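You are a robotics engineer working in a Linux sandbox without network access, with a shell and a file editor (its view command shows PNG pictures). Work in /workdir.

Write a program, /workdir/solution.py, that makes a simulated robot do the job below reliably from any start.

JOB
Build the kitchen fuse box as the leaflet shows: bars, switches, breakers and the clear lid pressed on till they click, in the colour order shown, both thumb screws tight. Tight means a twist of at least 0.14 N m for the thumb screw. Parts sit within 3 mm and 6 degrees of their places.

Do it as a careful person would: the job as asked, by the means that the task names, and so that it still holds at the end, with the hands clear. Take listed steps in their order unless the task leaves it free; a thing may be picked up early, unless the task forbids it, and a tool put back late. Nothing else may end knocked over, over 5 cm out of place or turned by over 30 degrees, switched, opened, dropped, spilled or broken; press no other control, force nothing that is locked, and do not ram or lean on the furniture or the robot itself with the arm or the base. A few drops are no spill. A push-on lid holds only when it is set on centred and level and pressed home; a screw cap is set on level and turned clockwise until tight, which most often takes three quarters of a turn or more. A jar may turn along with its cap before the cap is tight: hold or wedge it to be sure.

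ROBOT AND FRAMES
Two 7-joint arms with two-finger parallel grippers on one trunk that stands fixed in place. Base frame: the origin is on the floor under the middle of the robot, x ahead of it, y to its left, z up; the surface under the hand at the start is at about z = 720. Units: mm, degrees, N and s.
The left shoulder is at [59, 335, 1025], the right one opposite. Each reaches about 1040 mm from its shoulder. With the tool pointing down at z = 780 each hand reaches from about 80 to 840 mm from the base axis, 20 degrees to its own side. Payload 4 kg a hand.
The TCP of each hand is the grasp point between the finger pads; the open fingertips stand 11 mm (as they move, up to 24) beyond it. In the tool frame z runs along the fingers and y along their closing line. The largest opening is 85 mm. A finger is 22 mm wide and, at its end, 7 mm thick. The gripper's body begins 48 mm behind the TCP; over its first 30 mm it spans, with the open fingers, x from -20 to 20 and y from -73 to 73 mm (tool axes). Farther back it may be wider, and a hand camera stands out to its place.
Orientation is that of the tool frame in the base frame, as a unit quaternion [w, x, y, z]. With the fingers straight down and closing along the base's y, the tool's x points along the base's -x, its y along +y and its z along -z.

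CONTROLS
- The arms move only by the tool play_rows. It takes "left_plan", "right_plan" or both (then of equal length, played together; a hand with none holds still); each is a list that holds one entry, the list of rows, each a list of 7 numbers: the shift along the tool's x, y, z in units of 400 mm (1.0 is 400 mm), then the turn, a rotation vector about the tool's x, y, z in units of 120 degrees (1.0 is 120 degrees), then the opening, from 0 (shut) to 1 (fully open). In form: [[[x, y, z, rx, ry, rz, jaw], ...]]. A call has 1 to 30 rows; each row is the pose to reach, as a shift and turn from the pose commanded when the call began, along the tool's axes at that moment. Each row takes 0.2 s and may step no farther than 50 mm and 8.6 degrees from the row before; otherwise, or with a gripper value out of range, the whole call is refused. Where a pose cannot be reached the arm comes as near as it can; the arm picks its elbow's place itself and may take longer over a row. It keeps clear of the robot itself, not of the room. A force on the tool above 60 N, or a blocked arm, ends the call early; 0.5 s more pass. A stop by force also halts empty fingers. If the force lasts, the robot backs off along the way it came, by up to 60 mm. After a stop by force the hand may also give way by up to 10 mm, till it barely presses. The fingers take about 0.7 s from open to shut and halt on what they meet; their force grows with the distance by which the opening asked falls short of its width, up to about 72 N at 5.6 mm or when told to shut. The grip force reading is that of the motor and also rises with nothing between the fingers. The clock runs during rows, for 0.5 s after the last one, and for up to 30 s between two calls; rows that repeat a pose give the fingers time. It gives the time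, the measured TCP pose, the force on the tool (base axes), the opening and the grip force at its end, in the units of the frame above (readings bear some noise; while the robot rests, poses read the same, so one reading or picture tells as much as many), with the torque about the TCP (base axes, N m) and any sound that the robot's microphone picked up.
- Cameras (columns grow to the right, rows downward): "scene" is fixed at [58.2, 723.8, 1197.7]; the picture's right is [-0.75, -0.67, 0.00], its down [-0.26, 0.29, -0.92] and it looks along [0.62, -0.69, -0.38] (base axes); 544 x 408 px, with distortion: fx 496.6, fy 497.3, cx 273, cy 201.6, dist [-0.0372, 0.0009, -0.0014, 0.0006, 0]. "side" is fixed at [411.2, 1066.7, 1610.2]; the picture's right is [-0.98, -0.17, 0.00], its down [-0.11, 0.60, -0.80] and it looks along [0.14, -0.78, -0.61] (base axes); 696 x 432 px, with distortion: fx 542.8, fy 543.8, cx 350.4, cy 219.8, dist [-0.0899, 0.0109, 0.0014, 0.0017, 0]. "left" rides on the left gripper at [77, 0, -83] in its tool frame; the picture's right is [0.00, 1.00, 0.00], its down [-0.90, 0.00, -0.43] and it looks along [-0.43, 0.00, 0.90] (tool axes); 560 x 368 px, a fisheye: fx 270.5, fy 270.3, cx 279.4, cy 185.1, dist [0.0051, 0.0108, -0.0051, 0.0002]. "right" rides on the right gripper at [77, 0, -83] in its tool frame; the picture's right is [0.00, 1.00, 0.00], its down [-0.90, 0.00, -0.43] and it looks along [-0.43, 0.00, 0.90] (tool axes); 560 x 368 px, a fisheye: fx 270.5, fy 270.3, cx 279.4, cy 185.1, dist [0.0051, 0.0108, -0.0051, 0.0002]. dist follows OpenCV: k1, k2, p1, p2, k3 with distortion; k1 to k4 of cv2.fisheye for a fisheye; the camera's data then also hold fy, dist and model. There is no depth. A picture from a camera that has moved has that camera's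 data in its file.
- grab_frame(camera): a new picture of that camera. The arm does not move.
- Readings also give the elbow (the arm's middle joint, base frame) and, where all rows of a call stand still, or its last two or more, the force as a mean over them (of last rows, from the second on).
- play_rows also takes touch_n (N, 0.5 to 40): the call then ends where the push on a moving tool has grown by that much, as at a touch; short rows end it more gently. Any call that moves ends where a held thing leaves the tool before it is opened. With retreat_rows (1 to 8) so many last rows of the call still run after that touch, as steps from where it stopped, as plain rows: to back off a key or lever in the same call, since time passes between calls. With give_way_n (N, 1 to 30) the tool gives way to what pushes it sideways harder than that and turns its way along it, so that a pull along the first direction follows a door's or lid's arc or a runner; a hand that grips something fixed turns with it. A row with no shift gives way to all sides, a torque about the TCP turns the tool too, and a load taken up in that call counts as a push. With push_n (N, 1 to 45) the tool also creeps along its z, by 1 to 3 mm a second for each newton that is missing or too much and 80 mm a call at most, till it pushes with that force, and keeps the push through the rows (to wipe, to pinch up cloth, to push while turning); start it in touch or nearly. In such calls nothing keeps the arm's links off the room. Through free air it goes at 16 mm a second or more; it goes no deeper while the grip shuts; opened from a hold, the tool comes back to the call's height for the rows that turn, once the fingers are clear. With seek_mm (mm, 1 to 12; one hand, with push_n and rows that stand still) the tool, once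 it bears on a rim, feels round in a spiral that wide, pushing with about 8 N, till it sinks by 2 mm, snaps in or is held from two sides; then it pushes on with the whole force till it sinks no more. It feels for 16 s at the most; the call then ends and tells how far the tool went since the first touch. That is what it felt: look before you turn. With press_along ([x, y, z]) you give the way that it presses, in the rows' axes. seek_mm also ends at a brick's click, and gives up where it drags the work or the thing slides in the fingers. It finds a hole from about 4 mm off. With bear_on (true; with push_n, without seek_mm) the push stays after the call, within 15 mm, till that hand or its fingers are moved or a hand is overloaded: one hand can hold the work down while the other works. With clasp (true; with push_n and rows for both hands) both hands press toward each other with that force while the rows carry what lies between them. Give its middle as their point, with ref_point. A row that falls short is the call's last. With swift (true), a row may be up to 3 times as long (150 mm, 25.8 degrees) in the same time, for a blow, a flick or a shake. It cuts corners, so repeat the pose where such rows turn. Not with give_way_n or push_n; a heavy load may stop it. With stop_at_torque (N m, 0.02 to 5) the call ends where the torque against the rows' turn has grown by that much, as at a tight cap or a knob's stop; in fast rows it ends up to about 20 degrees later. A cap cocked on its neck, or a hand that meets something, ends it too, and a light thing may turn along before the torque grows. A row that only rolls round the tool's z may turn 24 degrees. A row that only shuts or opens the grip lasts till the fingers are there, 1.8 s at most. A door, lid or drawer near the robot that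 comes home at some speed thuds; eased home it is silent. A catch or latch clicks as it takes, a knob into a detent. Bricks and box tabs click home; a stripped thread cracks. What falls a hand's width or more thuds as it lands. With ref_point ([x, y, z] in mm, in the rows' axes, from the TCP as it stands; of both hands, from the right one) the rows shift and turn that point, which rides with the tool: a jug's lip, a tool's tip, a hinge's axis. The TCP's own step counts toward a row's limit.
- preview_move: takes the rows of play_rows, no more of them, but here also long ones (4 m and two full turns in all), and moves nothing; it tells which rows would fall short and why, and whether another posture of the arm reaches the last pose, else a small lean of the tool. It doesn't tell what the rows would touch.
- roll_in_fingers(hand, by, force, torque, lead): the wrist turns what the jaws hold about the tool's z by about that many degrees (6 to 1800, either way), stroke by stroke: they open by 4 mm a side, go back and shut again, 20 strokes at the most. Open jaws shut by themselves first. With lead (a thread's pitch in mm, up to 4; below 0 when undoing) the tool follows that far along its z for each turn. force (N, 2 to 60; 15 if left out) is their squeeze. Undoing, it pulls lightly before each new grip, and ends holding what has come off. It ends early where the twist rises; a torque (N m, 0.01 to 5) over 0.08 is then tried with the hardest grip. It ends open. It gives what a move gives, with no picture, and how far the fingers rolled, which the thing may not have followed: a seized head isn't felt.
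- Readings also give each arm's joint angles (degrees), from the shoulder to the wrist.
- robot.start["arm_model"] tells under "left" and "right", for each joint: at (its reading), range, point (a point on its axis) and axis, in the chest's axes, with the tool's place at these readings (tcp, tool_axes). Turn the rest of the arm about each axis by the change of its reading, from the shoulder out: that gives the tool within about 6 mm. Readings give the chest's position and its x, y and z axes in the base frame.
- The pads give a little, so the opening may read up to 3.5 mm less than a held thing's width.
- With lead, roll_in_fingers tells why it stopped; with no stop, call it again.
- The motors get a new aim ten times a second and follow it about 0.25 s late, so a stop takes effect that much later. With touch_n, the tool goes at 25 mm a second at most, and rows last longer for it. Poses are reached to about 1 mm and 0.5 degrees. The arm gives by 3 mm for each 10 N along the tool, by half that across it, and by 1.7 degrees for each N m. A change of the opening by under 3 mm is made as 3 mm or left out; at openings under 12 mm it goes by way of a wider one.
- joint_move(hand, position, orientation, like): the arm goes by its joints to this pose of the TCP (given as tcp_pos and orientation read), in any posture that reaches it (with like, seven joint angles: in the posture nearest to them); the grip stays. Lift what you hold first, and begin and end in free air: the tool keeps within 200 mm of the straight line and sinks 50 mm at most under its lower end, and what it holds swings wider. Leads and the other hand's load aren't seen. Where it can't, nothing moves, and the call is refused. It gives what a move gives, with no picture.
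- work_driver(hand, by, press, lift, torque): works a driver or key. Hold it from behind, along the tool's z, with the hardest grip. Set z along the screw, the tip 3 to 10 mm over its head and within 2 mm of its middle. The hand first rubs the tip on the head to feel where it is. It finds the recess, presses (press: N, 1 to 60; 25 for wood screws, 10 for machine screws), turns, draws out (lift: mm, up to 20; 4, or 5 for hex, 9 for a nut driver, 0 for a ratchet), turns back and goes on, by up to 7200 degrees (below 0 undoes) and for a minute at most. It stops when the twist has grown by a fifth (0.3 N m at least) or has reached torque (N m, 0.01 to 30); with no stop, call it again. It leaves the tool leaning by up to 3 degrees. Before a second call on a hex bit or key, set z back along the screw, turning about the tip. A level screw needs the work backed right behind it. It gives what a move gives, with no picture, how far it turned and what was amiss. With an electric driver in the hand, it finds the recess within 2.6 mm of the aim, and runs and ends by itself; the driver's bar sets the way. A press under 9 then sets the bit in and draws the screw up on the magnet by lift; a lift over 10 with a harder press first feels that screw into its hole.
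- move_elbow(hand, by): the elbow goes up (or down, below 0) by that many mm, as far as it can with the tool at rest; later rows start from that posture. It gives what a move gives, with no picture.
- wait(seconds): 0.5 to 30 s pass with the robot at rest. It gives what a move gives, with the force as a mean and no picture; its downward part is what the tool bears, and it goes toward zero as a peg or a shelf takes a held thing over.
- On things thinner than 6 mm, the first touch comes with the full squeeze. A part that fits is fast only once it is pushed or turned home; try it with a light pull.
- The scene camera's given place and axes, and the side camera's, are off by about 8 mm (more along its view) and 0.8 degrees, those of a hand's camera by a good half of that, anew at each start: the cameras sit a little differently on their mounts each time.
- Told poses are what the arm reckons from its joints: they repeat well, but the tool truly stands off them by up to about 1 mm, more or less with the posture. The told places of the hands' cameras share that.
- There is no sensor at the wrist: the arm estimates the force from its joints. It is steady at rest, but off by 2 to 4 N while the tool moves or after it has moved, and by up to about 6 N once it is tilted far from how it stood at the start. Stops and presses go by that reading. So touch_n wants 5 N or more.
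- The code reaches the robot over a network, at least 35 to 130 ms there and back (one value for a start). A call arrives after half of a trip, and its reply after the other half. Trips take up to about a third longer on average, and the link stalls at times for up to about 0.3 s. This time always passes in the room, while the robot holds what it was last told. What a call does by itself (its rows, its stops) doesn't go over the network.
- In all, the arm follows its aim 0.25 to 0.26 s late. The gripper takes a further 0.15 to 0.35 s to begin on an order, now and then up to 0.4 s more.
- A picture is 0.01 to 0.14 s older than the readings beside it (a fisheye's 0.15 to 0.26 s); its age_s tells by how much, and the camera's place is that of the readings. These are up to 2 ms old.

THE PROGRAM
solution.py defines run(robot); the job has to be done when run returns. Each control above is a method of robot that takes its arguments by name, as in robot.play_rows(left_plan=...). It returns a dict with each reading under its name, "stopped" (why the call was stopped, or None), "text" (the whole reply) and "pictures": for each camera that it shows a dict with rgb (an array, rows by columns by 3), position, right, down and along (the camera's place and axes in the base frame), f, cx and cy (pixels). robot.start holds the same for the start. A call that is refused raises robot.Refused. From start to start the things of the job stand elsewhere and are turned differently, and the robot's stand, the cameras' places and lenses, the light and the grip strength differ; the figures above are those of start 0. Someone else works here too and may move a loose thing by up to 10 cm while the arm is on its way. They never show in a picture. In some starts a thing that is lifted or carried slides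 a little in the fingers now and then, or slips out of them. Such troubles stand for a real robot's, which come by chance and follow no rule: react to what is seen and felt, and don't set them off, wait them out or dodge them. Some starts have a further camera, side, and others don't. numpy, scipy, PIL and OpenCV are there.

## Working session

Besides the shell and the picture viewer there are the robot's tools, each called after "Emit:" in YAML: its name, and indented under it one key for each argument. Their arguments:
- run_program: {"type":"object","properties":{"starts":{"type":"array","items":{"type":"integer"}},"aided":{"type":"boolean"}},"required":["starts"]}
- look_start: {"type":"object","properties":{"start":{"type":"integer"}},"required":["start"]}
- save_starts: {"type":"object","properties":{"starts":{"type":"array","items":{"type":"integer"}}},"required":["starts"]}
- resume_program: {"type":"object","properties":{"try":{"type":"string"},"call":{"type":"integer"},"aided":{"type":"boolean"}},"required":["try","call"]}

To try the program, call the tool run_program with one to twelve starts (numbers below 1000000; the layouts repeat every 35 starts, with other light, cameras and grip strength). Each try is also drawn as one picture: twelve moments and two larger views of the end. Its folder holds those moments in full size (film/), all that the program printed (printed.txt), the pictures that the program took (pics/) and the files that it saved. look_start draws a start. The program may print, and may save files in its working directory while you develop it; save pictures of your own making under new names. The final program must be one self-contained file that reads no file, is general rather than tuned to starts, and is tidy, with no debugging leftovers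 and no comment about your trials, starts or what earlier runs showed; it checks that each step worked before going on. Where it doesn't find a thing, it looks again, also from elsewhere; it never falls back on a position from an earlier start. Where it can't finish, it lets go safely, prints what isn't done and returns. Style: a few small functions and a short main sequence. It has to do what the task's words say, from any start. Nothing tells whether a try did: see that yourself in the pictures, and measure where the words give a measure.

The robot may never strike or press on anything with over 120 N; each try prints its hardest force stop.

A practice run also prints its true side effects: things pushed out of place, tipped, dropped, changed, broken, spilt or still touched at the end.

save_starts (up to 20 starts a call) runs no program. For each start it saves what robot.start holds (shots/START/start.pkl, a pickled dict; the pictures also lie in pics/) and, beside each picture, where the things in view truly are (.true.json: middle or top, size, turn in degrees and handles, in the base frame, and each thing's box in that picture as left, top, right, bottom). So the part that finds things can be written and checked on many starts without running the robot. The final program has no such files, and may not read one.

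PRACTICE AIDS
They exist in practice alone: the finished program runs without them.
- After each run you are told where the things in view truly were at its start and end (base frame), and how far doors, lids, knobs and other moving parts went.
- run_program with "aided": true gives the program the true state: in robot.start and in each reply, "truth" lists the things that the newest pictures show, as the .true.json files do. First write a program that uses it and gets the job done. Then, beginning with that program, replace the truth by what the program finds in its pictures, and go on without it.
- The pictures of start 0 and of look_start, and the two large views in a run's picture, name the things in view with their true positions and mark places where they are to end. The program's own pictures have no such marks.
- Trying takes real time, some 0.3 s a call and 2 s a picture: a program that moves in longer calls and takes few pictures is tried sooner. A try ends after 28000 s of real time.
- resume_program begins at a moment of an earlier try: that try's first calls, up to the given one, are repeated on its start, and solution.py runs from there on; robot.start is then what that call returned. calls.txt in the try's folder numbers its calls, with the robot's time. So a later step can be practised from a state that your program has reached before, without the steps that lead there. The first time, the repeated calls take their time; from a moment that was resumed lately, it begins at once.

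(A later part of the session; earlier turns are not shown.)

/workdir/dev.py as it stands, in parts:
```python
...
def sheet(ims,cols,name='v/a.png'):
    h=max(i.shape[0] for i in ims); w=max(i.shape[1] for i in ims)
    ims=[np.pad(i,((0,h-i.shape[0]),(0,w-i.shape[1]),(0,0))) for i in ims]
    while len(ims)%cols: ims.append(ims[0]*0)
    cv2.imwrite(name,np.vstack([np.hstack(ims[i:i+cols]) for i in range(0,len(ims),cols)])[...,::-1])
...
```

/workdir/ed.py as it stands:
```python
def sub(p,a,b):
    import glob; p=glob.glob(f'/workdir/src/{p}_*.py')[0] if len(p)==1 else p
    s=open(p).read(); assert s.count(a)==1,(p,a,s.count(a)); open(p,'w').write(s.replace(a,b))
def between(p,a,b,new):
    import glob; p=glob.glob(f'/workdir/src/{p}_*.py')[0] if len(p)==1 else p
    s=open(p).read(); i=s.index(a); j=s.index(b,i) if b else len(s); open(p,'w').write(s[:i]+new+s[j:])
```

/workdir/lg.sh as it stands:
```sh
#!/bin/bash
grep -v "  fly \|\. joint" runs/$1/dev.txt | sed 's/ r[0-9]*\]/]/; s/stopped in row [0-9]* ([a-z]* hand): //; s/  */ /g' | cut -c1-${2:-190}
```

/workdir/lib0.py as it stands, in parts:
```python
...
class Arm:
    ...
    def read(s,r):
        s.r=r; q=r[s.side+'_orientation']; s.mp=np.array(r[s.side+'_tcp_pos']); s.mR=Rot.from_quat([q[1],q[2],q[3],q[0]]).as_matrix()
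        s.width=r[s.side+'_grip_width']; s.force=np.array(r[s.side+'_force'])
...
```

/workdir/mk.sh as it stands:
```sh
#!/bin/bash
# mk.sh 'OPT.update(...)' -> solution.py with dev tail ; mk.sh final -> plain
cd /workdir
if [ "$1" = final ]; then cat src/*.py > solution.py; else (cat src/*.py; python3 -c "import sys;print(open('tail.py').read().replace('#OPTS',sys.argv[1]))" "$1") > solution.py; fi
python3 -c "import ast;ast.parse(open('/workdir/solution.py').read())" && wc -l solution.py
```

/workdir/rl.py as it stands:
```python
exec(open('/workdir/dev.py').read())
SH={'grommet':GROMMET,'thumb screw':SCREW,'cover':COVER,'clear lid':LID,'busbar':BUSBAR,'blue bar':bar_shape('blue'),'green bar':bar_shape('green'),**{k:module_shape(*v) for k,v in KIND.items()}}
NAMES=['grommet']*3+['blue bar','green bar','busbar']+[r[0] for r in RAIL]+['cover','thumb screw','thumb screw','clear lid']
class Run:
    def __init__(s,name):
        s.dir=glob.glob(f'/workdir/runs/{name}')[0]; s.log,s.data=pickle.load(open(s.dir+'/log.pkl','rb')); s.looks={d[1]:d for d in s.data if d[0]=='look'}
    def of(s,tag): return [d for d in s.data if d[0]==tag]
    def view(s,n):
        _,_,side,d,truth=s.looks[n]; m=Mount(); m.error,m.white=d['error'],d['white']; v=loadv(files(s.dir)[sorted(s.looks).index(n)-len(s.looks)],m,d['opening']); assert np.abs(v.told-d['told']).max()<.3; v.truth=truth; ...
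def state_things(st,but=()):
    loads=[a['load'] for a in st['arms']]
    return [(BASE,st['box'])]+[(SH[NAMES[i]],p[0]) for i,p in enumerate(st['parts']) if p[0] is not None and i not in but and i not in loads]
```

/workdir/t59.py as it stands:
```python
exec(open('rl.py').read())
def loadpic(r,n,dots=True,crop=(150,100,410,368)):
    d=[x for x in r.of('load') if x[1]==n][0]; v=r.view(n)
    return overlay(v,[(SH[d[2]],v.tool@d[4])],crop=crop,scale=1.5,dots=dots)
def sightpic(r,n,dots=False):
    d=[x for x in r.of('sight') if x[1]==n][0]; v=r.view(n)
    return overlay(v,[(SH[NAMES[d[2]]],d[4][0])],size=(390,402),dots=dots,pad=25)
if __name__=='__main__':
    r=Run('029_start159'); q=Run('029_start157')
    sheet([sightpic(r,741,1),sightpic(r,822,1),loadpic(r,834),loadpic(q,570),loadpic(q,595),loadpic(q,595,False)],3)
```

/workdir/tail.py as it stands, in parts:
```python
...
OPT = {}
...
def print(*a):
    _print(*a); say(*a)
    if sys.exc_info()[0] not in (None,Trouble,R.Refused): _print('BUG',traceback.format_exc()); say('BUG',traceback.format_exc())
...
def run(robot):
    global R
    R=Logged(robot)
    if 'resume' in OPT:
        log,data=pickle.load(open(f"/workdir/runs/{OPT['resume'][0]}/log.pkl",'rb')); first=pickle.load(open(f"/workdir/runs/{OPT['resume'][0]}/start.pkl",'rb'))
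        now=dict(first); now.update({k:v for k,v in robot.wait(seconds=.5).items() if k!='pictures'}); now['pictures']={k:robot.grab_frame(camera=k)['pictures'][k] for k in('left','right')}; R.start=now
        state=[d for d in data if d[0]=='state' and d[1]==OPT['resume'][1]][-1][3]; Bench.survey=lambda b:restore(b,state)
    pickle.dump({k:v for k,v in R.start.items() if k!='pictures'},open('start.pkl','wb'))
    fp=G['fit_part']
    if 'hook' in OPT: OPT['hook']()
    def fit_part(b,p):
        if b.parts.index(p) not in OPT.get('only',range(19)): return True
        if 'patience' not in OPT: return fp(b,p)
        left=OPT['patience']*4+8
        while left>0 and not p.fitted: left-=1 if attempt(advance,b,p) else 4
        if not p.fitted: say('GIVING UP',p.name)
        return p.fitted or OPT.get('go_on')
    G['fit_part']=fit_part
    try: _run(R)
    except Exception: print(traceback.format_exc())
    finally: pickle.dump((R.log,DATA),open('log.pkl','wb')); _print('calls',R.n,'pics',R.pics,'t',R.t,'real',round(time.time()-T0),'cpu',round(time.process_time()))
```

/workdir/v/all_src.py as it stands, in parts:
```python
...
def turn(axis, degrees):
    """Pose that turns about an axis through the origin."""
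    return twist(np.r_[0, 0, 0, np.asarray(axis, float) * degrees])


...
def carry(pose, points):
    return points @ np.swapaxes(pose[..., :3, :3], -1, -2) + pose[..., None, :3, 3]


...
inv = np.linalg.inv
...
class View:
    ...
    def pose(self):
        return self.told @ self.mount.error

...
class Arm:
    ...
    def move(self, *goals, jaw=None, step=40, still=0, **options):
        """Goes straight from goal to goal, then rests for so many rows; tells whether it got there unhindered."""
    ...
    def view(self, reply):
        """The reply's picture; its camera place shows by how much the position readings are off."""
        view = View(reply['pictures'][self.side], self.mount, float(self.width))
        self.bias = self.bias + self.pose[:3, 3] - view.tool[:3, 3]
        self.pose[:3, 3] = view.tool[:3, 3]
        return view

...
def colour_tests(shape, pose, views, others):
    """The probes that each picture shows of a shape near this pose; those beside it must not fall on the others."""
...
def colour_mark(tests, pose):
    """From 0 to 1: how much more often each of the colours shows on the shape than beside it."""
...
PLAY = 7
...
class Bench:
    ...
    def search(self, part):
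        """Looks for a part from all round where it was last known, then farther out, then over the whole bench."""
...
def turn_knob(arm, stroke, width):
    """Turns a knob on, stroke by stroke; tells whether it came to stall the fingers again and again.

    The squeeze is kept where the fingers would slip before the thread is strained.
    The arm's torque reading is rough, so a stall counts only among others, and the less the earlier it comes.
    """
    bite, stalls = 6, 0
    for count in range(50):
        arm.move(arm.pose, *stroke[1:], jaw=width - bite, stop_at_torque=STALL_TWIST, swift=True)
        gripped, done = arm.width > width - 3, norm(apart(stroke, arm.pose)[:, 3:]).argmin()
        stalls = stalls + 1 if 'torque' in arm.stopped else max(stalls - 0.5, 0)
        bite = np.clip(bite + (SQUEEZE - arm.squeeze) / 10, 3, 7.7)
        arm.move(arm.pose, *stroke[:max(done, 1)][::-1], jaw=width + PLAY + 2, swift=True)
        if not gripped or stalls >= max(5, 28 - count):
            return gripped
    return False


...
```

View /workdir/v/a.png

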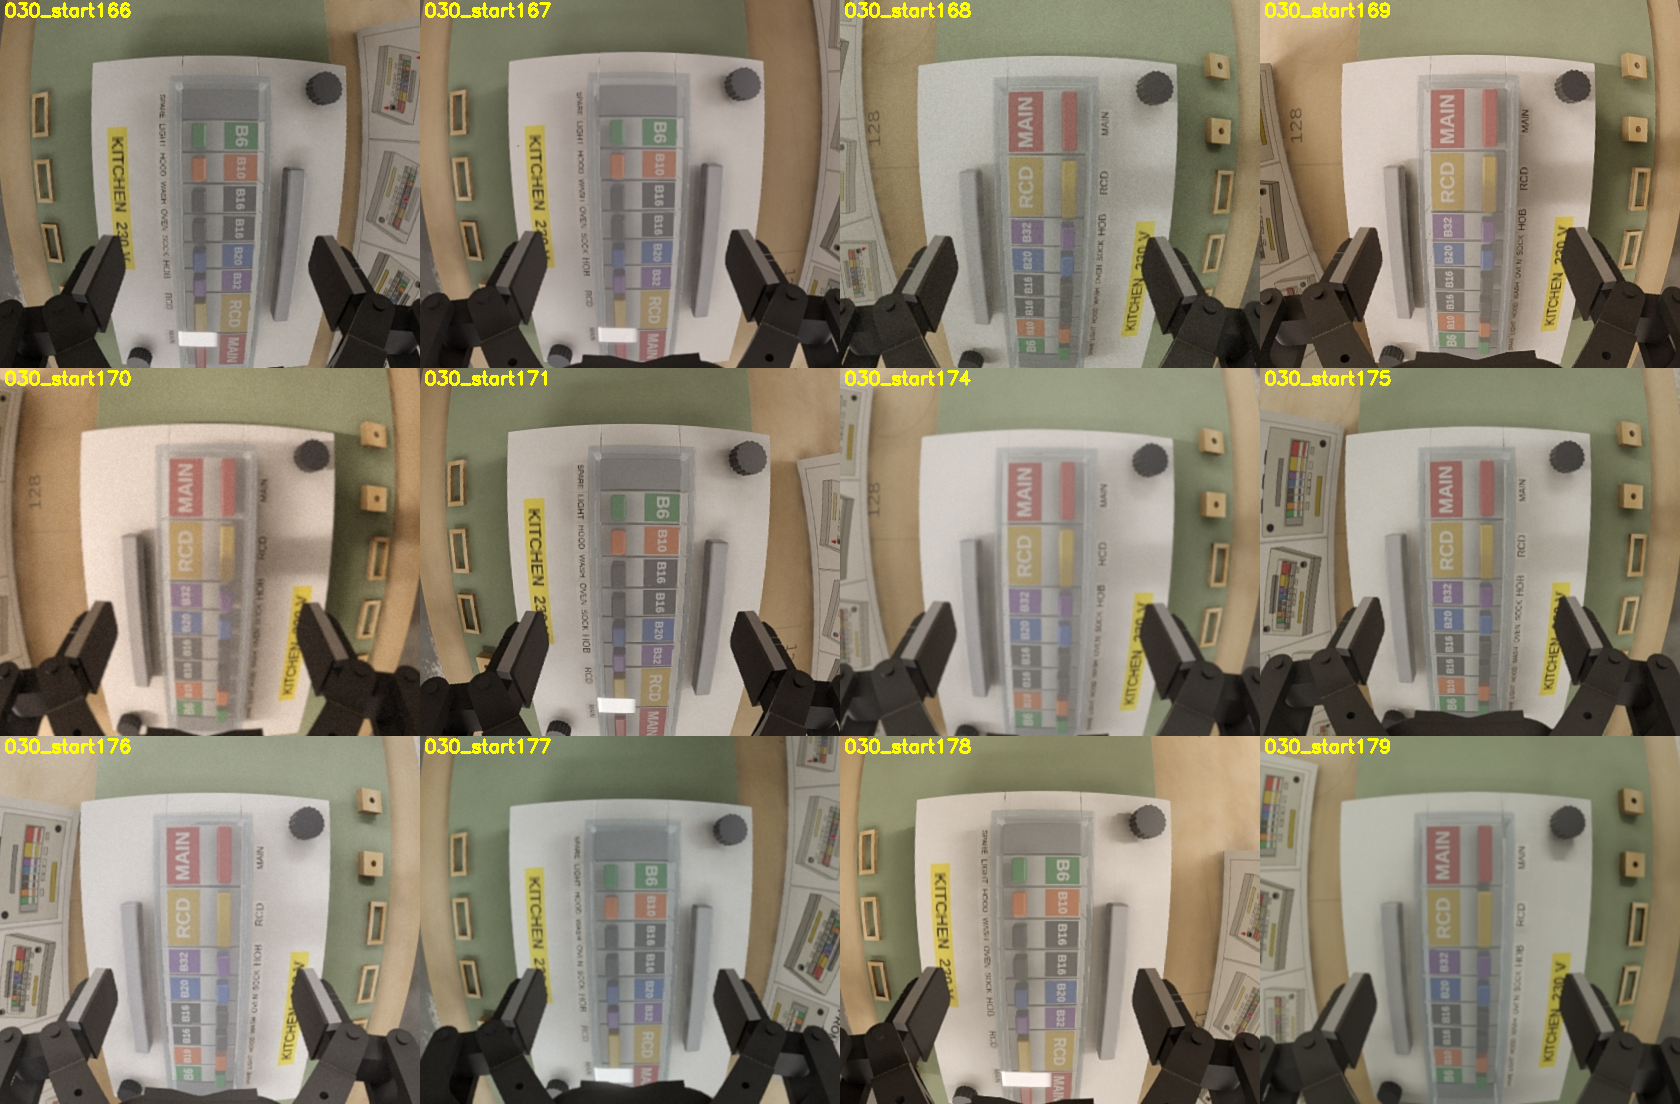

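```bash
cd /workdir && grep -n "does not get tight" -B62 runs/030_start166/dev.txt | head -42 | cut -d- -f2- | cut -c1-135 | sed 's/stopped in row/row/; s/   . play_ swiftTrue//'; cat > t72.py <<'E'
import glob,re,numpy as np
for f in sorted(glob.glob('runs/0[23][089]_*/dev.txt')):
    if f[5:8] not in('028','029','030'): continue
    out=[];cur=[]
    for l in open(f):
        if 'swiftTrue w' in l:
            m=re.search(r'j7 \S+ \[(.*?)\] F \[(.*?)\]',l); cur.append([*map(float,m.group(1).split()),*map(float,m.group(2).split()),'torque grew' in l])
        elif cur and ('FITTED' in l or 'Trouble' in l):
            c=np.array(cur); full=c[c[:,6]==0]; out.append(f"n{len(c)} st{int(c[:,6].sum())} dz{np.abs(np.diff(c[:,2])).max():.0f} F{np.median(np.hypot(full[:,3],full[:,4])) if len(full) else 0:.0f}"); cur=[]
    print(f[5:8],f[14:17],' | '.join(out))
E
python3 t72.py | paste - - | cut -c1-170
```

```text
[973 t1812 r2519]  w19.6 g32.4 j7 -13.5 [ 638.1 -142.2  820.7] F [ 2.8 -2.2 -8.4] M [-0.04, 0.02, 0.02] 
[975 t1818 r2533]  w19.9 g31.8 j7 -13.6 [ 638.7 -142.3  824.5] F [ 2.3 -3.3 -1.1] M [0.19, 0.28, 0.1] 
[977 t1824 r2547]  w19.9 g33.2 j7 -13.5 [ 638.4 -142.4  821.5] F [ 2.2 -0.7 -5.1] M [0.11, -0.1, 0.0] 
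[979 t1830 r2562]  w19.6 g34.7 j7 -13.9 [ 637.8 -142.1  823.7] F [ 3.8 -2.6  0.6] M [-0.15, 0.36, 0.02] 
[981 t1835 r2574]  w19.9 g33.3 j7 -13.5 [ 638.4 -142.5  821.9] F [ 4.9  0.8 -2.5] M [-0.16, 0.23, 0.03] 
[983 t1841 r2589]  w19.9 g31.8 j7 -13.7 [ 638.8 -142.2  824.1] F [ 4.4 -2.6 -2. ] M [0.2, 0.16, 0.13] 
[985 t1846 r2603]  w19.6 g33.5 j7 -13.4 [ 637.9 -142.3  822.7] F [ 3.8 -2.4 -1.6] M [-0.18, 0.19, 0.01] 
[987 t1852 r2615]  w19.9 g28.8 j7 -13.5 [ 638.7 -142.3  822.9] F [ 3.2 -2.2 -1.4] M [-0.05, 0.17, 0.11] 
[989 t1857 r2626]  w19.6 g38.5 j7 13.3 [ 637.8 -145.8  822.9] F [ 0.9 -0.2 -0.6] M [-0.2, -0.02, 0.04] stopped in r
[991 t1862 r2636]  w19.6 g30.6 j7 -13.7 [ 637.5 -142.1  822.8] F [ 3.3 -2.1 -2.2] M [-0.13, 0.22, 0.12] 
[993 t1866 r2643]  w19.6 g33.4 j7 42.3 [ 641.3 -148.   824.1] F [ 0.  -0.5 -1.5] M [-0.19, 0.03, 0.12] stopped in r
[995 t1871 r2652]  w19.6 g32.7 j7 -11.6 [ 637.6 -141.8  823. ] F [ 3.1 -3.5 -3. ] M [-0.05, 0.31, 0.3] 
[997 t1875 r2658]  w19.9 g32.1 j7 52.2 [ 642.2 -147.5  822.8] F [-0.7  1.3 -2.4] M [-0.43, 0.07, 0.01] stopped in r
[999 t1878 r2664]  w19.9 g32.2 j7 52.6 [ 642.4 -148.7  823.5] F [ 0.6 -0.8 -1. ] M [-0.01, 0.18, -0.05] stopped in 
[1001 t1881 r2669]  w19.6 g34.2 j7 50.2 [ 641.9 -147.4  824. ] F [ 1.1  1.3 -3.1] M [-0.09, 0.34, 0.07] stopped in 
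[1003 t1884 r2675]  w19.6 g34.4 j7 49.4 [ 641.5 -149.7  823.2] F [ 1.8  2.8 -1.1] M [-0.63, 0.03, -0.03] stopped in
[1005 t1887 r2680] FITTED thumb screw
[1005 t1887 r2681] HOP thumb screw [ 551.3 -122.   747. ] up[-0. -0.  1.] yaw158 left w20 lean 15>15 cost 0.6 to [769.5  65.9 795.8] up
[1010 t1900 r2692]   sight thumb screw [ 0.6 -2.3 -0.   0.   0.  13.6] [0.77, 0.8] 
[1018 t1911 r2706]   load [-0.3  0.4 -0.1  0.   0.   0. ] 0.57 w19.9 g[-0.3  0.   1. ] 
[1018 t1911 r2709]   box [1.77, -0.66, 5.5, 0.01, 0.12, -0.35] [0.47, 0.51]
[1022 t1917 r2717]   load [-0.1  0.1  0.  -0.  -0.   0. ] 0.62 w19.9 g[-0.3 -0.   1. ] 
[1022 t1917 r2718]   box [1.32, -0.75, 4.17, 0.01, 0.17, -0.34] [0.5, 0.5]
[1024 t1921 r2724]   in at [-0.6  0.7  6.4  0.2 -0.1 -0.1] release 4.7
[1031 t1929 r2735]   box [1.53, -0.82, 4.11, 0.0, 0.14, -0.4] [0.5, 0.51]
[1031 t1929 r2735]   sight thumb screw [-1.5  1.1  0.2 -0.1  0.1 -6.8] [0.89, 0.79, 0.9] 
[1031 t1929 r2735]   check [1.9 6.9]
[1034 t1934 r2741]   box [0.13, -2.39, 1.66, 0.08, -0.02, -0.14] [0.45, 0.48]
[1037 t1942 r2754]  w19.6 g48.3 j7 51.9 [769.7  70.7 825.4] F [-1.   4.8  2.7] M [0.25, -0.21, 0.23] 
[1039 t1949 r2769]  w19.9 g33.6 j7 56.0 [768.9  74.2 824.2] F [-2.1  7.8  3.1] M [0.25, 0.14, -0.03] 
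[1041 t1956 r2786]  w19.6 g38.3 j7 55.6 [769.2  73.  824.2] F [-1.7  6.7  3. ] M [0.14, -0.17, 0.19] 
[1043 t1964 r2805]  w19.9 g29.7 j7 54.4 [769.1  73.5 824.5] F [-3.4  6.7  3.1] M [0.13, -0.07, -0.04] 
[1045 t1971 r2824]  w19.6 g30.0 j7 54.5 [769.3  72.8 825.3] F [-0.8  6.5  3.4] M [0.11, 0.02, -0.08] 
[1047 t1979 r2844]  w19.6 g38.4 j7 54.4 [769.   73.6 824.5] F [-4.2  7.4  4. ] M [0.21, -0.04, 0.09] 
[1049 t1986 r2866]  w19.6 g30.3 j7 55.4 [769.2  73.3 823.8] F [-2.6  6.3  3.6] M [0.39, -0.13, 0.14] 
[1051 t1994 r2883]  w19.6 g31.5 j7 54.7 [769.2  73.4 824.8] F [-3.8  7.2  3.4] M [0.05, 0.11, 0.04] 
[1053 t2001 r2895]  w19.6 g33.5 j7 55.1 [769.2  73.1 824.6] F [-1.4  5.   4.3] M [0.37, -0.08, 0.03] 
[1055 t2008 r2908]  w19.9 g33.6 j7 55.8 [769.2  73.1 824.3] F [-1.5  5.8  3.8] M [0.15, 0.02, 0.1] 
[1057 t2016 r2921]  w19.9 g32.5 j7 54.2 [769.1  73.8 825.4] F [-2.9  6.8  3.8] M [0.24, -0.21, 0.12] 
[1059 t2024 r2934]  w19.6 g33.7 j7 54.0 [769.1  73.  823.2] F [-1.1  6.1  0.7] M [0.09, -0.04, 0.14] 
[1061 t2031 r2945]  w19.6 g33.9 j7 54.7 [769.2  73.2 826.4] F [-3.2  7.1  4.7] M [0.06, -0.2, 0.09] 
[1063 t2038 r2960]  w19.6 g29.2 j7 54.3 [769.2  73.5 824.1] F [-2.   6.8  3.4] M [0.08, -0.03, 0.16] 
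028 140 n27 st7 dz2 F6 | n27 st5 dz3 F3	028 141 n25 st5 dz5 F7 | n25 st5 dz4 F2
028 145 n28 st6 dz3 F3 | n28 st7 dz4 F4	028 146 n25 st5 dz4 F5 | n27 st9 dz2 F3
028 147 n25 st5 dz2 F5 | n29 st6 dz5 F3	028 149 n25 st6 dz4 F3 | n25 st6 dz4 F4
028 150 n28 st6 dz5 F3 | n30 st10 dz4 F3	028 151 n3 st0 dz3 F1 | n5 st0 dz1 F1 | n25 st5 dz2 F3 | n25 st5 dz3 F5
028 152 n26 st5 dz3 F4 | n28 st8 dz4 F5	028 153 n25 st5 dz4 F4 | n25 st5 dz3 F4
028 154 n25 st5 dz3 F3 | n28 st7 dz9 F2	028 155 n25 st5 dz7 F3 | n28 st5 dz4 F3
029 142 n29 st6 dz6 F3 | n25 st6 dz2 F4	029 143 n26 st6 dz4 F2 | n26 st6 dz3 F4
029 144 n25 st5 dz5 F4 | n26 st5 dz7 F5	029 156 n25 st5 dz4 F3 | n27 st7 dz5 F3
029 157 	029 158 n28 st6 dz4 F3 | n40 st8 dz3 F5
029 159 	029 160 n25 st5 dz4 F4 | n28 st10 dz7 F4
029 161 n25 st5 dz3 F3 | n27 st7 dz7 F2	029 162 n26 st5 dz8 F5 | n27 st7 dz5 F4
029 164 n32 st8 dz6 F4 | n25 st8 dz2 F3	029 165 n29 st6 dz4 F3 | n33 st5 dz2 F4
030 166 n28 st6 dz4 F5 | n34 st0 dz12 F7 | n19 st13 dz2 F4	030 167 n27 st6 dz2 F4 | n28 st7 dz3 F3
030 168 n28 st6 dz2 F4 | n25 st9 dz2 F1	030 169 n29 st8 dz8 F3 | n25 st5 dz2 F3
030 170 n27 st6 dz4 F4 | n26 st6 dz4 F5	030 171 n31 st8 dz3 F2 | n31 st9 dz5 F5
030 174 n29 st6 dz7 F4 | n25 st5 dz7 F4	030 175 n25 st6 dz6 F2 | n25 st5 dz3 F3
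030 176 n27 st6 dz9 F4 | n26 st5 dz3 F2	030 177 n25 st5 dz1 F3 | n32 st7 dz4 F3
030 178 n26 st6 dz2 F3 | n25 st6 dz7 F4	030 179 n25 st5 dz4 F3 | n26 st6 dz4 F4
```

```bash
cd /workdir && python3 - <<'E'
from ed import *
sub('k','''jaw=width + PLAY + 2, swift=True)
        if not gripped''','''jaw=width + PLAY + 2, swift=True)
        arm.move(stroke[0])
        if not gripped''')
E
for s in 157 159; do tail -1 runs/029_start$s/calls.txt | cut -c1-80; tail -1 runs/029_start$s/printed.txt; done; grep -E "HOP|search|Trouble|found|FITTED" runs/029_start159/dev.txt | awk -F'[][ ]' '$2>690 && $2<870' | cut -c1-150; grep -c "no way" runs/029_start15[79]/dev.txt; sed -n '578,581p' runs/029_start157/calls.txt | cut -c1-100
```

```text
930 1728.6 s play_rows
calls 930 pics 134 t 1728.6 real 3075 cpu 798
1425 3054.9 s play_rows
calls 1425 pics 212 t 3054.9 real 3805 cpu 596
[711 t1366 r1762]   found [ 757.3 -179.6  740.9] up[ 0. -1.  0.] yaw17 0.52 
[711 t1366 r1762] search black breaker [ 757.3 -179.6  740.9] up[ 0. -1.  0.] yaw17
[736 t1449 r1963]   found [ 757.4 -180.3  740.9] up[ 0. -1.  0.] yaw5 0.46 
[736 t1449 r1970] HOP black breaker [ 757.4 -180.3  740.9] up[ 0. -1.  0.] yaw5 right w45 lean 15>15 cost 17.8 to [ 600.  -268.   740.9] up [ 0. -1.  
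[753 t1493 r2021] HOP black breaker [ 600.5 -268.4  744.1] up[-0. -1. -0.] yaw-100 right w45 lean 60>30 cost 11.7 to [ 644.  -188.   770.2] up [0. 0. 
[765 t1521 r2044] Trouble: the black breaker has slipped out of the fingers
[765 t1521 r2044] search black breaker [ 596.8 -266.9  886.4] up[-0. -1.  0.] yaw133
[778 t1547 r2070]   found [ 603.2 -238.2  740.9] up[ 0. -1.  0.] yaw89 0.55 
[778 t1547 r2070] search black breaker [ 603.2 -238.2  740.9] up[ 0. -1.  0.] yaw89
[795 t1584 r2099]   found [ 603.2 -238.6  740.9] up[ 0. -1. -0.] yaw-16 0.53 
[795 t1584 r2109] HOP black breaker [ 603.2 -238.6  740.9] up[ 0. -1. -0.] yaw-16 right w45 lean 60>30 cost 13.4 to [ 644.  -188.   770.2] up [0. 0. 1
[814 t1627 r2150] HOP black breaker [ 643.8 -188.1  770.3] up[-0.  0.  1.] yaw120 left w45 lean 15>15 cost 3.8 to [706.3  46.5 776.1] up [0. 0. 1.]
[841 t1678 r2217] Trouble: the black breaker does not click
[849 t1691 r2235] search black breaker [ 644.3 -188.   770.2] up[ 0. -0.  1.] yaw150
runs/029_start157/dev.txt:0
runs/029_start159/dev.txt:0
578 1067.8 s play_rows
579 1069.0 s play_rows
580 1070.1 s play_rows
581 1072.3 s play_rows
```

```bash
cd /workdir && python3 - <<'E'
s=open('tail.py').read()
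if "'choose'" not in s:
    s=s.replace("    if 'resume' in OPT:\n","    if 'choose' in OPT: OPT.update(OPT['choose'](robot.start['t']))\n    if 'resume' in OPT:\n")
    open('tail.py','w').write(s)
E
./mk.sh "
def hook157():
    fi,pk,done=G['feel_in'],G['pick'],set()
    def feel_in(a,tool,rel):
        if a.load.name=='black breaker' and 1 not in done: done.add(1); say('FAKE SAG'); tool=shift(0,0,-7)@tool
        return fi(a,tool,rel)
    def pick(b,p,h):
        pk(b,p,h)
        if p.name=='orange breaker' and 2 not in done: done.add(2); say('FAKE FLIP'); h.arm.held=h.arm.held@turn(Z,180)
    G['feel_in'],G['pick']=feel_in,pick
OPT['choose']=lambda t: dict(resume=('029_start157',579),hook=hook157) if t<1300 else dict(resume=('029_start159',814),only=range(10,14))
"
```

```text
1890 solution.py
```

Emit:
resume_program:
  try: "029_start157"
  call: 579

```text
start 157: the program ran to its end; ended at 3204 s after 1152 calls; force stops 3, the hardest at 60 N; side effects: none; picture: runs/031_start157/film.png
truly, at the start (base frame, mm): cable grommet middle [528.0, -142.0, 746.0], turned -38.0 degrees; cable grommet middle [497.0, 169.0, 725.0], turned -59.0 degrees; cable grommet middle [540.0, -18.0, 746.0], turned -90.0 degrees; busbar middle [592.0, 30.0, 743.0], turned -90.0 degrees; fuse box cover middle [707.0, 293.0, 749.0], turned -90.0 degrees; blue neutral bar middle [540.0, -232.0, 739.0], turned -146.0 degrees; green earth bar middle [562.0, -400.0, 739.0], turned 82.0 degrees; main switch middle [755.0, -175.0, 770.0], turned -90.0 degrees; earth leakage switch middle [619.0, -315.0, 750.0], turned -85.0 degrees; purple breaker middle [755.0, -365.0, 770.0], turned -90.0 degrees; blue breaker middle [653.0, -165.0, 770.0], turned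 -90.0 degrees; black breaker middle [755.0, -275.0, 770.0], turned -90.0 degrees; black breaker middle [653.0, -235.0, 770.0], turned -90.0 degrees; orange breaker middle [653.0, -365.0, 770.0], turned -90.0 degrees; green breaker middle [755.0, -230.0, 770.0], turned -90.0 degrees; blank module middle [755.0, -320.0, 765.0], turned -90.0 degrees
truly, at the end (base frame, mm): cable grommet middle [790.0, -45.0, 757.0], turned -90.0 degrees; cable grommet middle [791.0, 10.0, 757.0], turned 90.0 degrees; cable grommet middle [790.0, 65.0, 757.0], turned -90.0 degrees; busbar middle [664.0, 37.0, 746.0], turned -90.0 degrees; fuse box cover middle [707.0, 293.0, 749.0], turned -90.0 degrees; blue neutral bar middle [763.0, 52.0, 749.0], turned 90.0 degrees; green earth bar middle [763.0, -32.0, 749.0], turned 90.0 degrees; main switch middle [707.0, -73.0, 776.0], turned -90.0 degrees; earth leakage switch middle [707.0, -37.0, 776.0], turned -90.0 degrees; purple breaker middle [707.0, -9.0, 776.0], turned -90.0 degrees; blue breaker middle [707.0, 9.0, 776.0], turned -90.0 degrees; black breaker middle [601.0, -269.0, 770.0], turned 150.0 degrees; black breaker middle [707.0, 28.0, 776.0], turned -90.0 degrees; orange breaker middle [653.0, -365.0, 770.0], turned -90.0 degrees; green breaker middle [755.0, -230.0, 770.0], turned -90.0 degrees; blank module middle [755.0, -320.0, 765.0], turned -90.0 degrees
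mat, *built], self.things(self.mat, *built), low, high, max(least, 0.42))
    ~~~~^^^^^^^^^^^^^^^^^^^^^^^^^^^^^^^^^^^^^^^^^^^^^^^^^^^^^^^^^^^^^^^^^^^^^^^^^^^^^^^^^^^^^^^^^^^^^^^^^^^^^^^^^^^^^^^^^^^^^^^^^^^^^^^^^
  File "solution.py", line 919, in find
    pose, mark = refine(shape, guess, views, hiding)
                 ~~~~~~^^^^^^^^^^^^^^^^^^^^^^^^^^^^^
  File "solution.py", line 862, in refine
    views, others = nearest_views(views, middle_of(shape, guess)[:3, 3]), neighbours(shape, guess, others)
                                                                          ~~~~~~~~~~^^^^^^^^^^^^^^^^^^^^^^
  File "solution.py", line 857, in neighbours
    if norm((np.abs(carry(inv(place), middle)[0] - other.centre) - (other.high - other.low) / 2).clip(0)) < size + 50]
                          ~~~^^^^^^^
    _assert_stacked_square(a)
    ~~~~~~~~~~~~~~~~~~~~~~^^^
    raise LinAlgError('%d-dimensional array given. Array must be '
            'at least two-dimensional' % a.ndim)
numpy.linalg.LinAlgError: 0-dimensional array given. Array must be at least two-dimensional

Trouble: the black breaker does not go in
Trouble: the black breaker is held the wrong way round
Trouble: the black breaker does not go in
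Trouble: the black breaker is held the wrong way round
Trouble: the black breaker is held the wrong way round
Trouble: the black breaker is held the wrong way round
Trouble: the black breaker is held the wrong way round
Trouble: the black breaker has slipped out of the fingers
Trouble: the black breaker is held the wrong way round
Trouble: the black breaker is held the wrong way round
Trouble: the black breaker has slipped out of the fingers
Trouble: the black breaker is held the wrong way round
Trouble: the black breaker is held the wrong way round
Trouble: the black breaker is held the wrong way round
Trouble: the black breaker does not go in
Trouble: the black breaker does not go in
Trouble: the black breaker is held the wrong way round
Trouble: the black breaker is held the wrong way round
Not done: black breaker, orange breaker, green breaker, blank module, cover, thumb screw, thumb screw, clear lid
calls 1149 pics 162 t 3203.7 real 3925 cpu 195
```

Emit:
resume_program:
  try: "029_start159"
  call: 814

```text
start 159: the program ran to its end; ended at 3237 s after 796 calls; force stops 0; side effects: none; picture: runs/032_start159/film.png
truly, at the start (base frame, mm): cable grommet middle [509.0, 289.0, 731.0], turned 89.0 degrees; cable grommet middle [591.0, 157.0, 746.0], turned -109.0 degrees; cable grommet middle [494.0, 66.0, 725.0], turned -92.0 degrees; busbar middle [592.0, 30.0, 743.0], turned -90.0 degrees; fuse box cover middle [707.0, 293.0, 749.0], turned -90.0 degrees; blue neutral bar middle [534.0, -219.0, 739.0], turned -46.0 degrees; green earth bar middle [528.0, -306.0, 739.0], turned 14.0 degrees; main switch middle [755.0, -175.0, 770.0], turned -90.0 degrees; earth leakage switch middle [653.0, -300.0, 770.0], turned -90.0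 degrees; purple breaker middle [755.0, -365.0, 770.0], turned -90.0 degrees; blue breaker middle [653.0, -165.0, 770.0], turned -90.0 degrees; black breaker middle [755.0, -275.0, 770.0], turned -90.0 degrees; black breaker middle [653.0, -235.0, 770.0], turned -90.0 degrees; orange breaker middle [653.0, -365.0, 770.0], turned -90.0 degrees; green breaker middle [755.0, -230.0, 770.0], turned -90.0 degrees; blank module middle [755.0, -320.0, 765.0], turned -90.0 degrees
truly, at the end (base frame, mm): cable grommet middle [791.0, -45.0, 757.0], turned -90.0 degrees; cable grommet middle [791.0, 10.0, 757.0], turned 90.0 degrees; cable grommet middle [792.0, 65.0, 757.0], turned 90.0 degrees; busbar middle [665.0, 37.0, 746.0], turned -90.0 degrees; fuse box cover middle [708.0, 293.0, 749.0], turned -90.0 degrees; blue neutral bar middle [764.0, 52.0, 749.0], turned 90.0 degrees; green earth bar middle [764.0, -32.0, 749.0], turned 90.0 degrees; main switch middle [708.0, -73.0, 776.0], turned -90.0 degrees; earth leakage switch middle [708.0, -37.0, 776.0], turned -90.0 degrees; purple breaker middle [708.0, -9.0, 776.0], turned -90.0 degrees; blue breaker middle [708.0, 9.0, 776.0], turned -90.0 degrees; black breaker middle [708.0, 46.0, 776.0], turned -90.0 degrees; black breaker middle [708.0, 28.0, 776.0], turned -90.0 degrees; orange breaker middle [708.0, 65.0, 776.0], turned -90.0 degrees; green breaker middle [708.0, 83.0, 776.0], turned -90.0 degrees; blank module middle [756.0, -320.0, 765.0], turned -90.0 degrees
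ine 1746, in advance
    return bench.search(mover)
           ~~~~~~~~~~~~^^^^^^^
  File "solution.py", line 1816, in g
    c=before(*a,**k) if before else None; r=f(*a,**k)
                                            ~^^^^^^^^
  File "solution.py", line 1408, in search
    self.locate([part], views, spot[:2], reach, least)
    ~~~~~~~~~~~^^^^^^^^^^^^^^^^^^^^^^^^^^^^^^^^^^^^^^^
  File "solution.py", line 1380, in locate
    find([part for part in parts if part.handled], views, [self.mat, *built], self.things(self.mat, *built), low, high, max(least, 0.42))
    ~~~~^^^^^^^^^^^^^^^^^^^^^^^^^^^^^^^^^^^^^^^^^^^^^^^^^^^^^^^^^^^^^^^^^^^^^^^^^^^^^^^^^^^^^^^^^^^^^^^^^^^^^^^^^^^^^^^^^^^^^^^^^^^^^^^^^
  File "solution.py", line 919, in find
    pose, mark = refine(shape, guess, views, hiding)
                 ~~~~~~^^^^^^^^^^^^^^^^^^^^^^^^^^^^^
  File "solution.py", line 862, in refine
    views, others = nearest_views(views, middle_of(shape, guess)[:3, 3]), neighbours(shape, guess, others)
                                                                          ~~~~~~~~~~^^^^^^^^^^^^^^^^^^^^^^
  File "solution.py", line 857, in neighbours
    if norm((np.abs(carry(inv(place), middle)[0] - other.centre) - (other.high - other.low) / 2).clip(0)) < size + 50]
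                          ~~~^^^^^^^
    _assert_stacked_square(a)
    ~~~~~~~~~~~~~~~~~~~~~~^^^
    raise LinAlgError('%d-dimensional array given. Array must be '
            'at least two-dimensional' % a.ndim)
numpy.linalg.LinAlgError: 0-dimensional array given. Array must be at least two-dimensional

Trouble: the black breaker does not click
Trouble: the black breaker does not click
Trouble: the black breaker does not click
Trouble: the black breaker has slipped out of the fingers
Trouble: it found no way there; nothing moved
Trouble: it found no way there; nothing moved
Trouble: the black breaker does not click
Trouble: the black breaker does not click
Trouble: the black breaker does not click
Trouble: the black breaker does not click
Trouble: the black breaker has slipped out of the fingers
Not done: blank module, cover, thumb screw, thumb screw, clear lid
calls 789 pics 113 t 3237.3 real 4063 cpu 275
```

```bash
cd /workdir && grep -E "^\[" runs/031_start157/dev.txt | grep -vE "touch6|  box |joint " | cut -c1-150 | head -60
```

```text
[0 t0 r1023] FITTED grommet
[0 t0 r1023] FITTED grommet
[0 t0 r1023] FITTED grommet
[0 t0 r1032] HOP blue bar [763.   52.7 748.5] up[0. 0. 1.] yaw90 left w60 lean 17>17 cost 5.9 to [ 552.  -188.   745.5] up [0. 0. 1.]
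[0 t0 r1032] search blue bar [763.   52.7 748.5] up[0. 0. 1.] yaw90
[14 t1120 r1076] Trouble: 0-dimensional array given. Array must be at least two-dimensional
[14 t1120 r1076] BUG Traceback (most recent call last):
[14 t1120 r1087] Trouble: the green bar cannot be grasped
[14 t1120 r1087] FITTED busbar
[14 t1120 r1087] HOP main switch [706.7 -72.8 776.1] up[0. 0. 1.] yaw90 right w45 lean 0>0 cost 2.2 to [706.7 -72.8 776.1] up [0. 0. 1.]
[14 t1120 r1087] search main switch [706.7 -72.8 776.1] up[0. 0. 1.] yaw90
[28 t1161 r1125] Trouble: 0-dimensional array given. Array must be at least two-dimensional
[28 t1161 r1125] BUG Traceback (most recent call last):
[28 t1161 r1125] HOP earth leakage switch [706.8 -35.6 776.1] up[0. 0. 1.] yaw90 right w45 lean 15>15 cost 3.0 to [706.8 -35.6 776.1] up [0. 0. 1.]
[28 t1161 r1125] search earth leakage switch [706.8 -35.6 776.1] up[0. 0. 1.] yaw90
[40 t1193 r1155] Trouble: 0-dimensional array given. Array must be at least two-dimensional
[40 t1193 r1155] BUG Traceback (most recent call last):
[40 t1193 r1155] HOP purple breaker [706.8  -7.7 776.1] up[0. 0. 1.] yaw90 right w45 lean 15>15 cost 3.8 to [706.8  -7.7 776.1] up [0. 0. 1.]
[40 t1193 r1155] search purple breaker [706.8  -7.7 776.1] up[0. 0. 1.] yaw90
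[55 t1230 r1189] Trouble: 0-dimensional array given. Array must be at least two-dimensional
[55 t1230 r1189] BUG Traceback (most recent call last):
[55 t1230 r1189] HOP blue breaker [706.9  10.9 776.1] up[0. 0. 1.] yaw90 right w45 lean 15>15 cost 4.0 to [706.9  10.9 776.1] up [0. 0. 1.]
[55 t1230 r1189] search blue breaker [706.9  10.9 776.1] up[0. 0. 1.] yaw90
[71 t1270 r1228] Trouble: 0-dimensional array given. Array must be at least two-dimensional
[71 t1270 r1228] BUG Traceback (most recent call last):
[71 t1270 r1228] HOP black breaker [706.9  29.5 776.1] up[0. 0. 1.] yaw90 left w18 lean 15>15 cost 0.5 to [706.9  29.5 776.1] up [0. 0. 1.]
[71 t1270 r1228] search black breaker [706.9  29.5 776.1] up[0. 0. 1.] yaw90
[83 t1305 r1260] Trouble: 0-dimensional array given. Array must be at least two-dimensional
[83 t1305 r1260] BUG Traceback (most recent call last):
[83 t1305 r1260] HOP black breaker [ 754.3 -275.2  770.2] up[ 0. -0.  1.] yaw90 right w18 lean 15>15 cost 2.2 to [707.   48.1 776.1] up [0. 0. 1.]
[89 t1318 r1271]   sight black breaker [ 0.2  0.3 -0.3 -0.  -0.   0.2] [0.67, 0.67] 
[97 t1331 r1289]   load [-1.1 -0.1  2.6 -0.1 -3.1  0.1] 0.65 w17.7 g[-0.3  0.   1. ] 
[101 t1336 r1298]   load [-0.   0.  -0.  -0.1 -0.1  0.1] 0.64 w17.7 g[-0.3  0.   0.9] 
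[101 t1336 r1298] FAKE SAG
[167 t1422 r1477] Trouble: the black breaker does not go in
[171 t1428 r1490]   load [-1.1 -0.   2.9 -0.  -2.4  0. ] 0.46 w17.7 g[-0.3 -0.   1. ] 
[175 t1434 r1497] search black breaker [ 600.1 -267.6  770.3] up[0. 0. 1.] yaw150
[187 t1457 r1520]   found [ 600.  -268.1  770.2] up[0. 0. 1.] yaw151 0.59 
[187 t1457 r1520] HOP black breaker [ 600.  -268.1  770.2] up[0. 0. 1.] yaw151 right w18 lean 15>15 cost 0.5 to [707.   48.1 776.1] up [0. 0. 1.]
[191 t1464 r1527]   sight black breaker [ 0.   0.2 -0.5 -0.1 -0.1 -0. ] [0.6, 0.6] 
[199 t1478 r1548]   load [-0.3 -0.2  0.3 -0.1 -0.1  0. ] 0.72 w17.7 g[-0.3  0.   1. ] 
[199 t1478 r1548] Trouble: the black breaker is held the wrong way round
[205 t1492 r1572]   load [-0.1 -0.  -0.7  0.2 -0.1 -0. ] 0.37 w17.7 g[-0.3  0.   1. ] 
[209 t1498 r1580] search black breaker [ 599.7 -268.   770.3] up[0. 0. 1.] yaw150
[223 t1524 r1606]   found [ 599.3 -268.6  770.2] up[-0. -0.  1.] yaw-30 0.58 
[223 t1524 r1606] HOP black breaker [ 599.3 -268.6  770.2] up[-0. -0.  1.] yaw-30 right w18 lean 15>15 cost 0.5 to [707.   48.1 776.1] up [0. 0. 1.]
[230 t1544 r1623]   sight black breaker [ 0.   0.1 -0.9  0.1 -0.  -0.1] [0.65, 0.66] 
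[238 t1562 r1649]   load [-1.3 -0.1  0.6  0.1 -0.1  0.1] 0.65 w17.7 g[-0.3  0.   1. ] 
[240 t1565 r1657]    . play_ touch8 [708.6  52.7 824.1] F [-1.6  0.   0.4] M [0.03, -0.28, 0.13] stopped in row 3 (right hand): touch
[240 t1565 r1657]   lower short 12.8
[242 t1566 r1661]   load [-0.1 -0.1  0.1 -0.   0.   0.1] 0.70 w17.7 g[-0.3 -0.   1. ] 
[308 t1656 r1856] Trouble: the black breaker does not go in
[312 t1664 r1871]   load [-0.1 -0.1  0.1  0.1 -0.2  0. ] 0.45 w17.7 g[-0.3 -0.   1. ] 
[316 t1670 r1878] search black breaker [ 600.2 -267.8  770.2] up[ 0. -0.  1.] yaw180
[331 t1702 r1909]   found [ 600.4 -267.3  770.2] up[ 0. -0.  1.] yaw-180 0.63 
[331 t1702 r1910] HOP black breaker [ 600.4 -267.3  770.2] up[ 0. -0.  1.] yaw-180 right w18 lean 15>15 cost 0.5 to [707.   48.1 776.1] up [0. 0. 1.]
[335 t1710 r1916]   sight black breaker [-0.1 -0.  -0.3 -0.   0.  -0.1] [0.57, 0.57] 
[343 t1725 r1938]   load [-0.7 -0.2  0.4 -0.2 -0.3  0.1] 0.66 w17.7 g[-0.3 -0.   1. ] 
[343 t1725 r1938] Trouble: the black breaker is held the wrong way round
[349 t1738 r1959]   load [-0.   0.1 -0.6  0.2 -0.  -0.2] 0.39 w17.7 g[-0.3 -0.   1. ] 
```

```bash
cd /workdir && cat > t73.py <<'E'
exec(open('t59.py').read().split('if __name__')[0])
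r=Run('031_start157'); ims=[]
for _,n,name,h0,h1,grip in r.of('load')[:14]:
    v=r.view(n); s=SH[name]; P=[v.tool@h1,v.tool@h1@turn(Z,180)]
    print(n,np.round([colour_mark(colour_tests(s,p,[v],[]),p) for p in P],2),'cam in part',carry(inv(P[0]),v.pose[None,:3,3])[0].round())
    if n in(97,199,238): ims.append(loadpic(r,n,crop=(150,60,410,368)))
sheet(ims,3)
E
OMP_NUM_THREADS=1 python3 t73.py
```

```text
97 [0.45 0.16] cam in part [ 26.   2. 174.]
101 [0.5  0.19] cam in part [ 25.   1. 174.]
171 [0.57 0.44] cam in part [ 20.   1. 178.]
199 [0.16 0.29] cam in part [ 51.   1. 145.]
205 [0.5  0.69] cam in part [-51.  -2. 144.]
238 [0.21 0.12] cam in part [ 53.   2. 146.]
242 [0.11 0.21] cam in part [ 53.   2. 146.]
312 [0.22 0.26] cam in part [ 53.   2. 146.]
343 [0.14 0.31] cam in part [ 52.   2. 146.]
349 [0.5  0.68] cam in part [-52.  -2. 145.]
418 [0.14 0.2 ] cam in part [ 52.   2. 145.]
422 [0.13 0.24] cam in part [ 52.   2. 145.]
428 [0.55 0.66] cam in part [-57.  -2. 147.]
461 [0.12 0.31] cam in part [ 51.   2. 145.]
```

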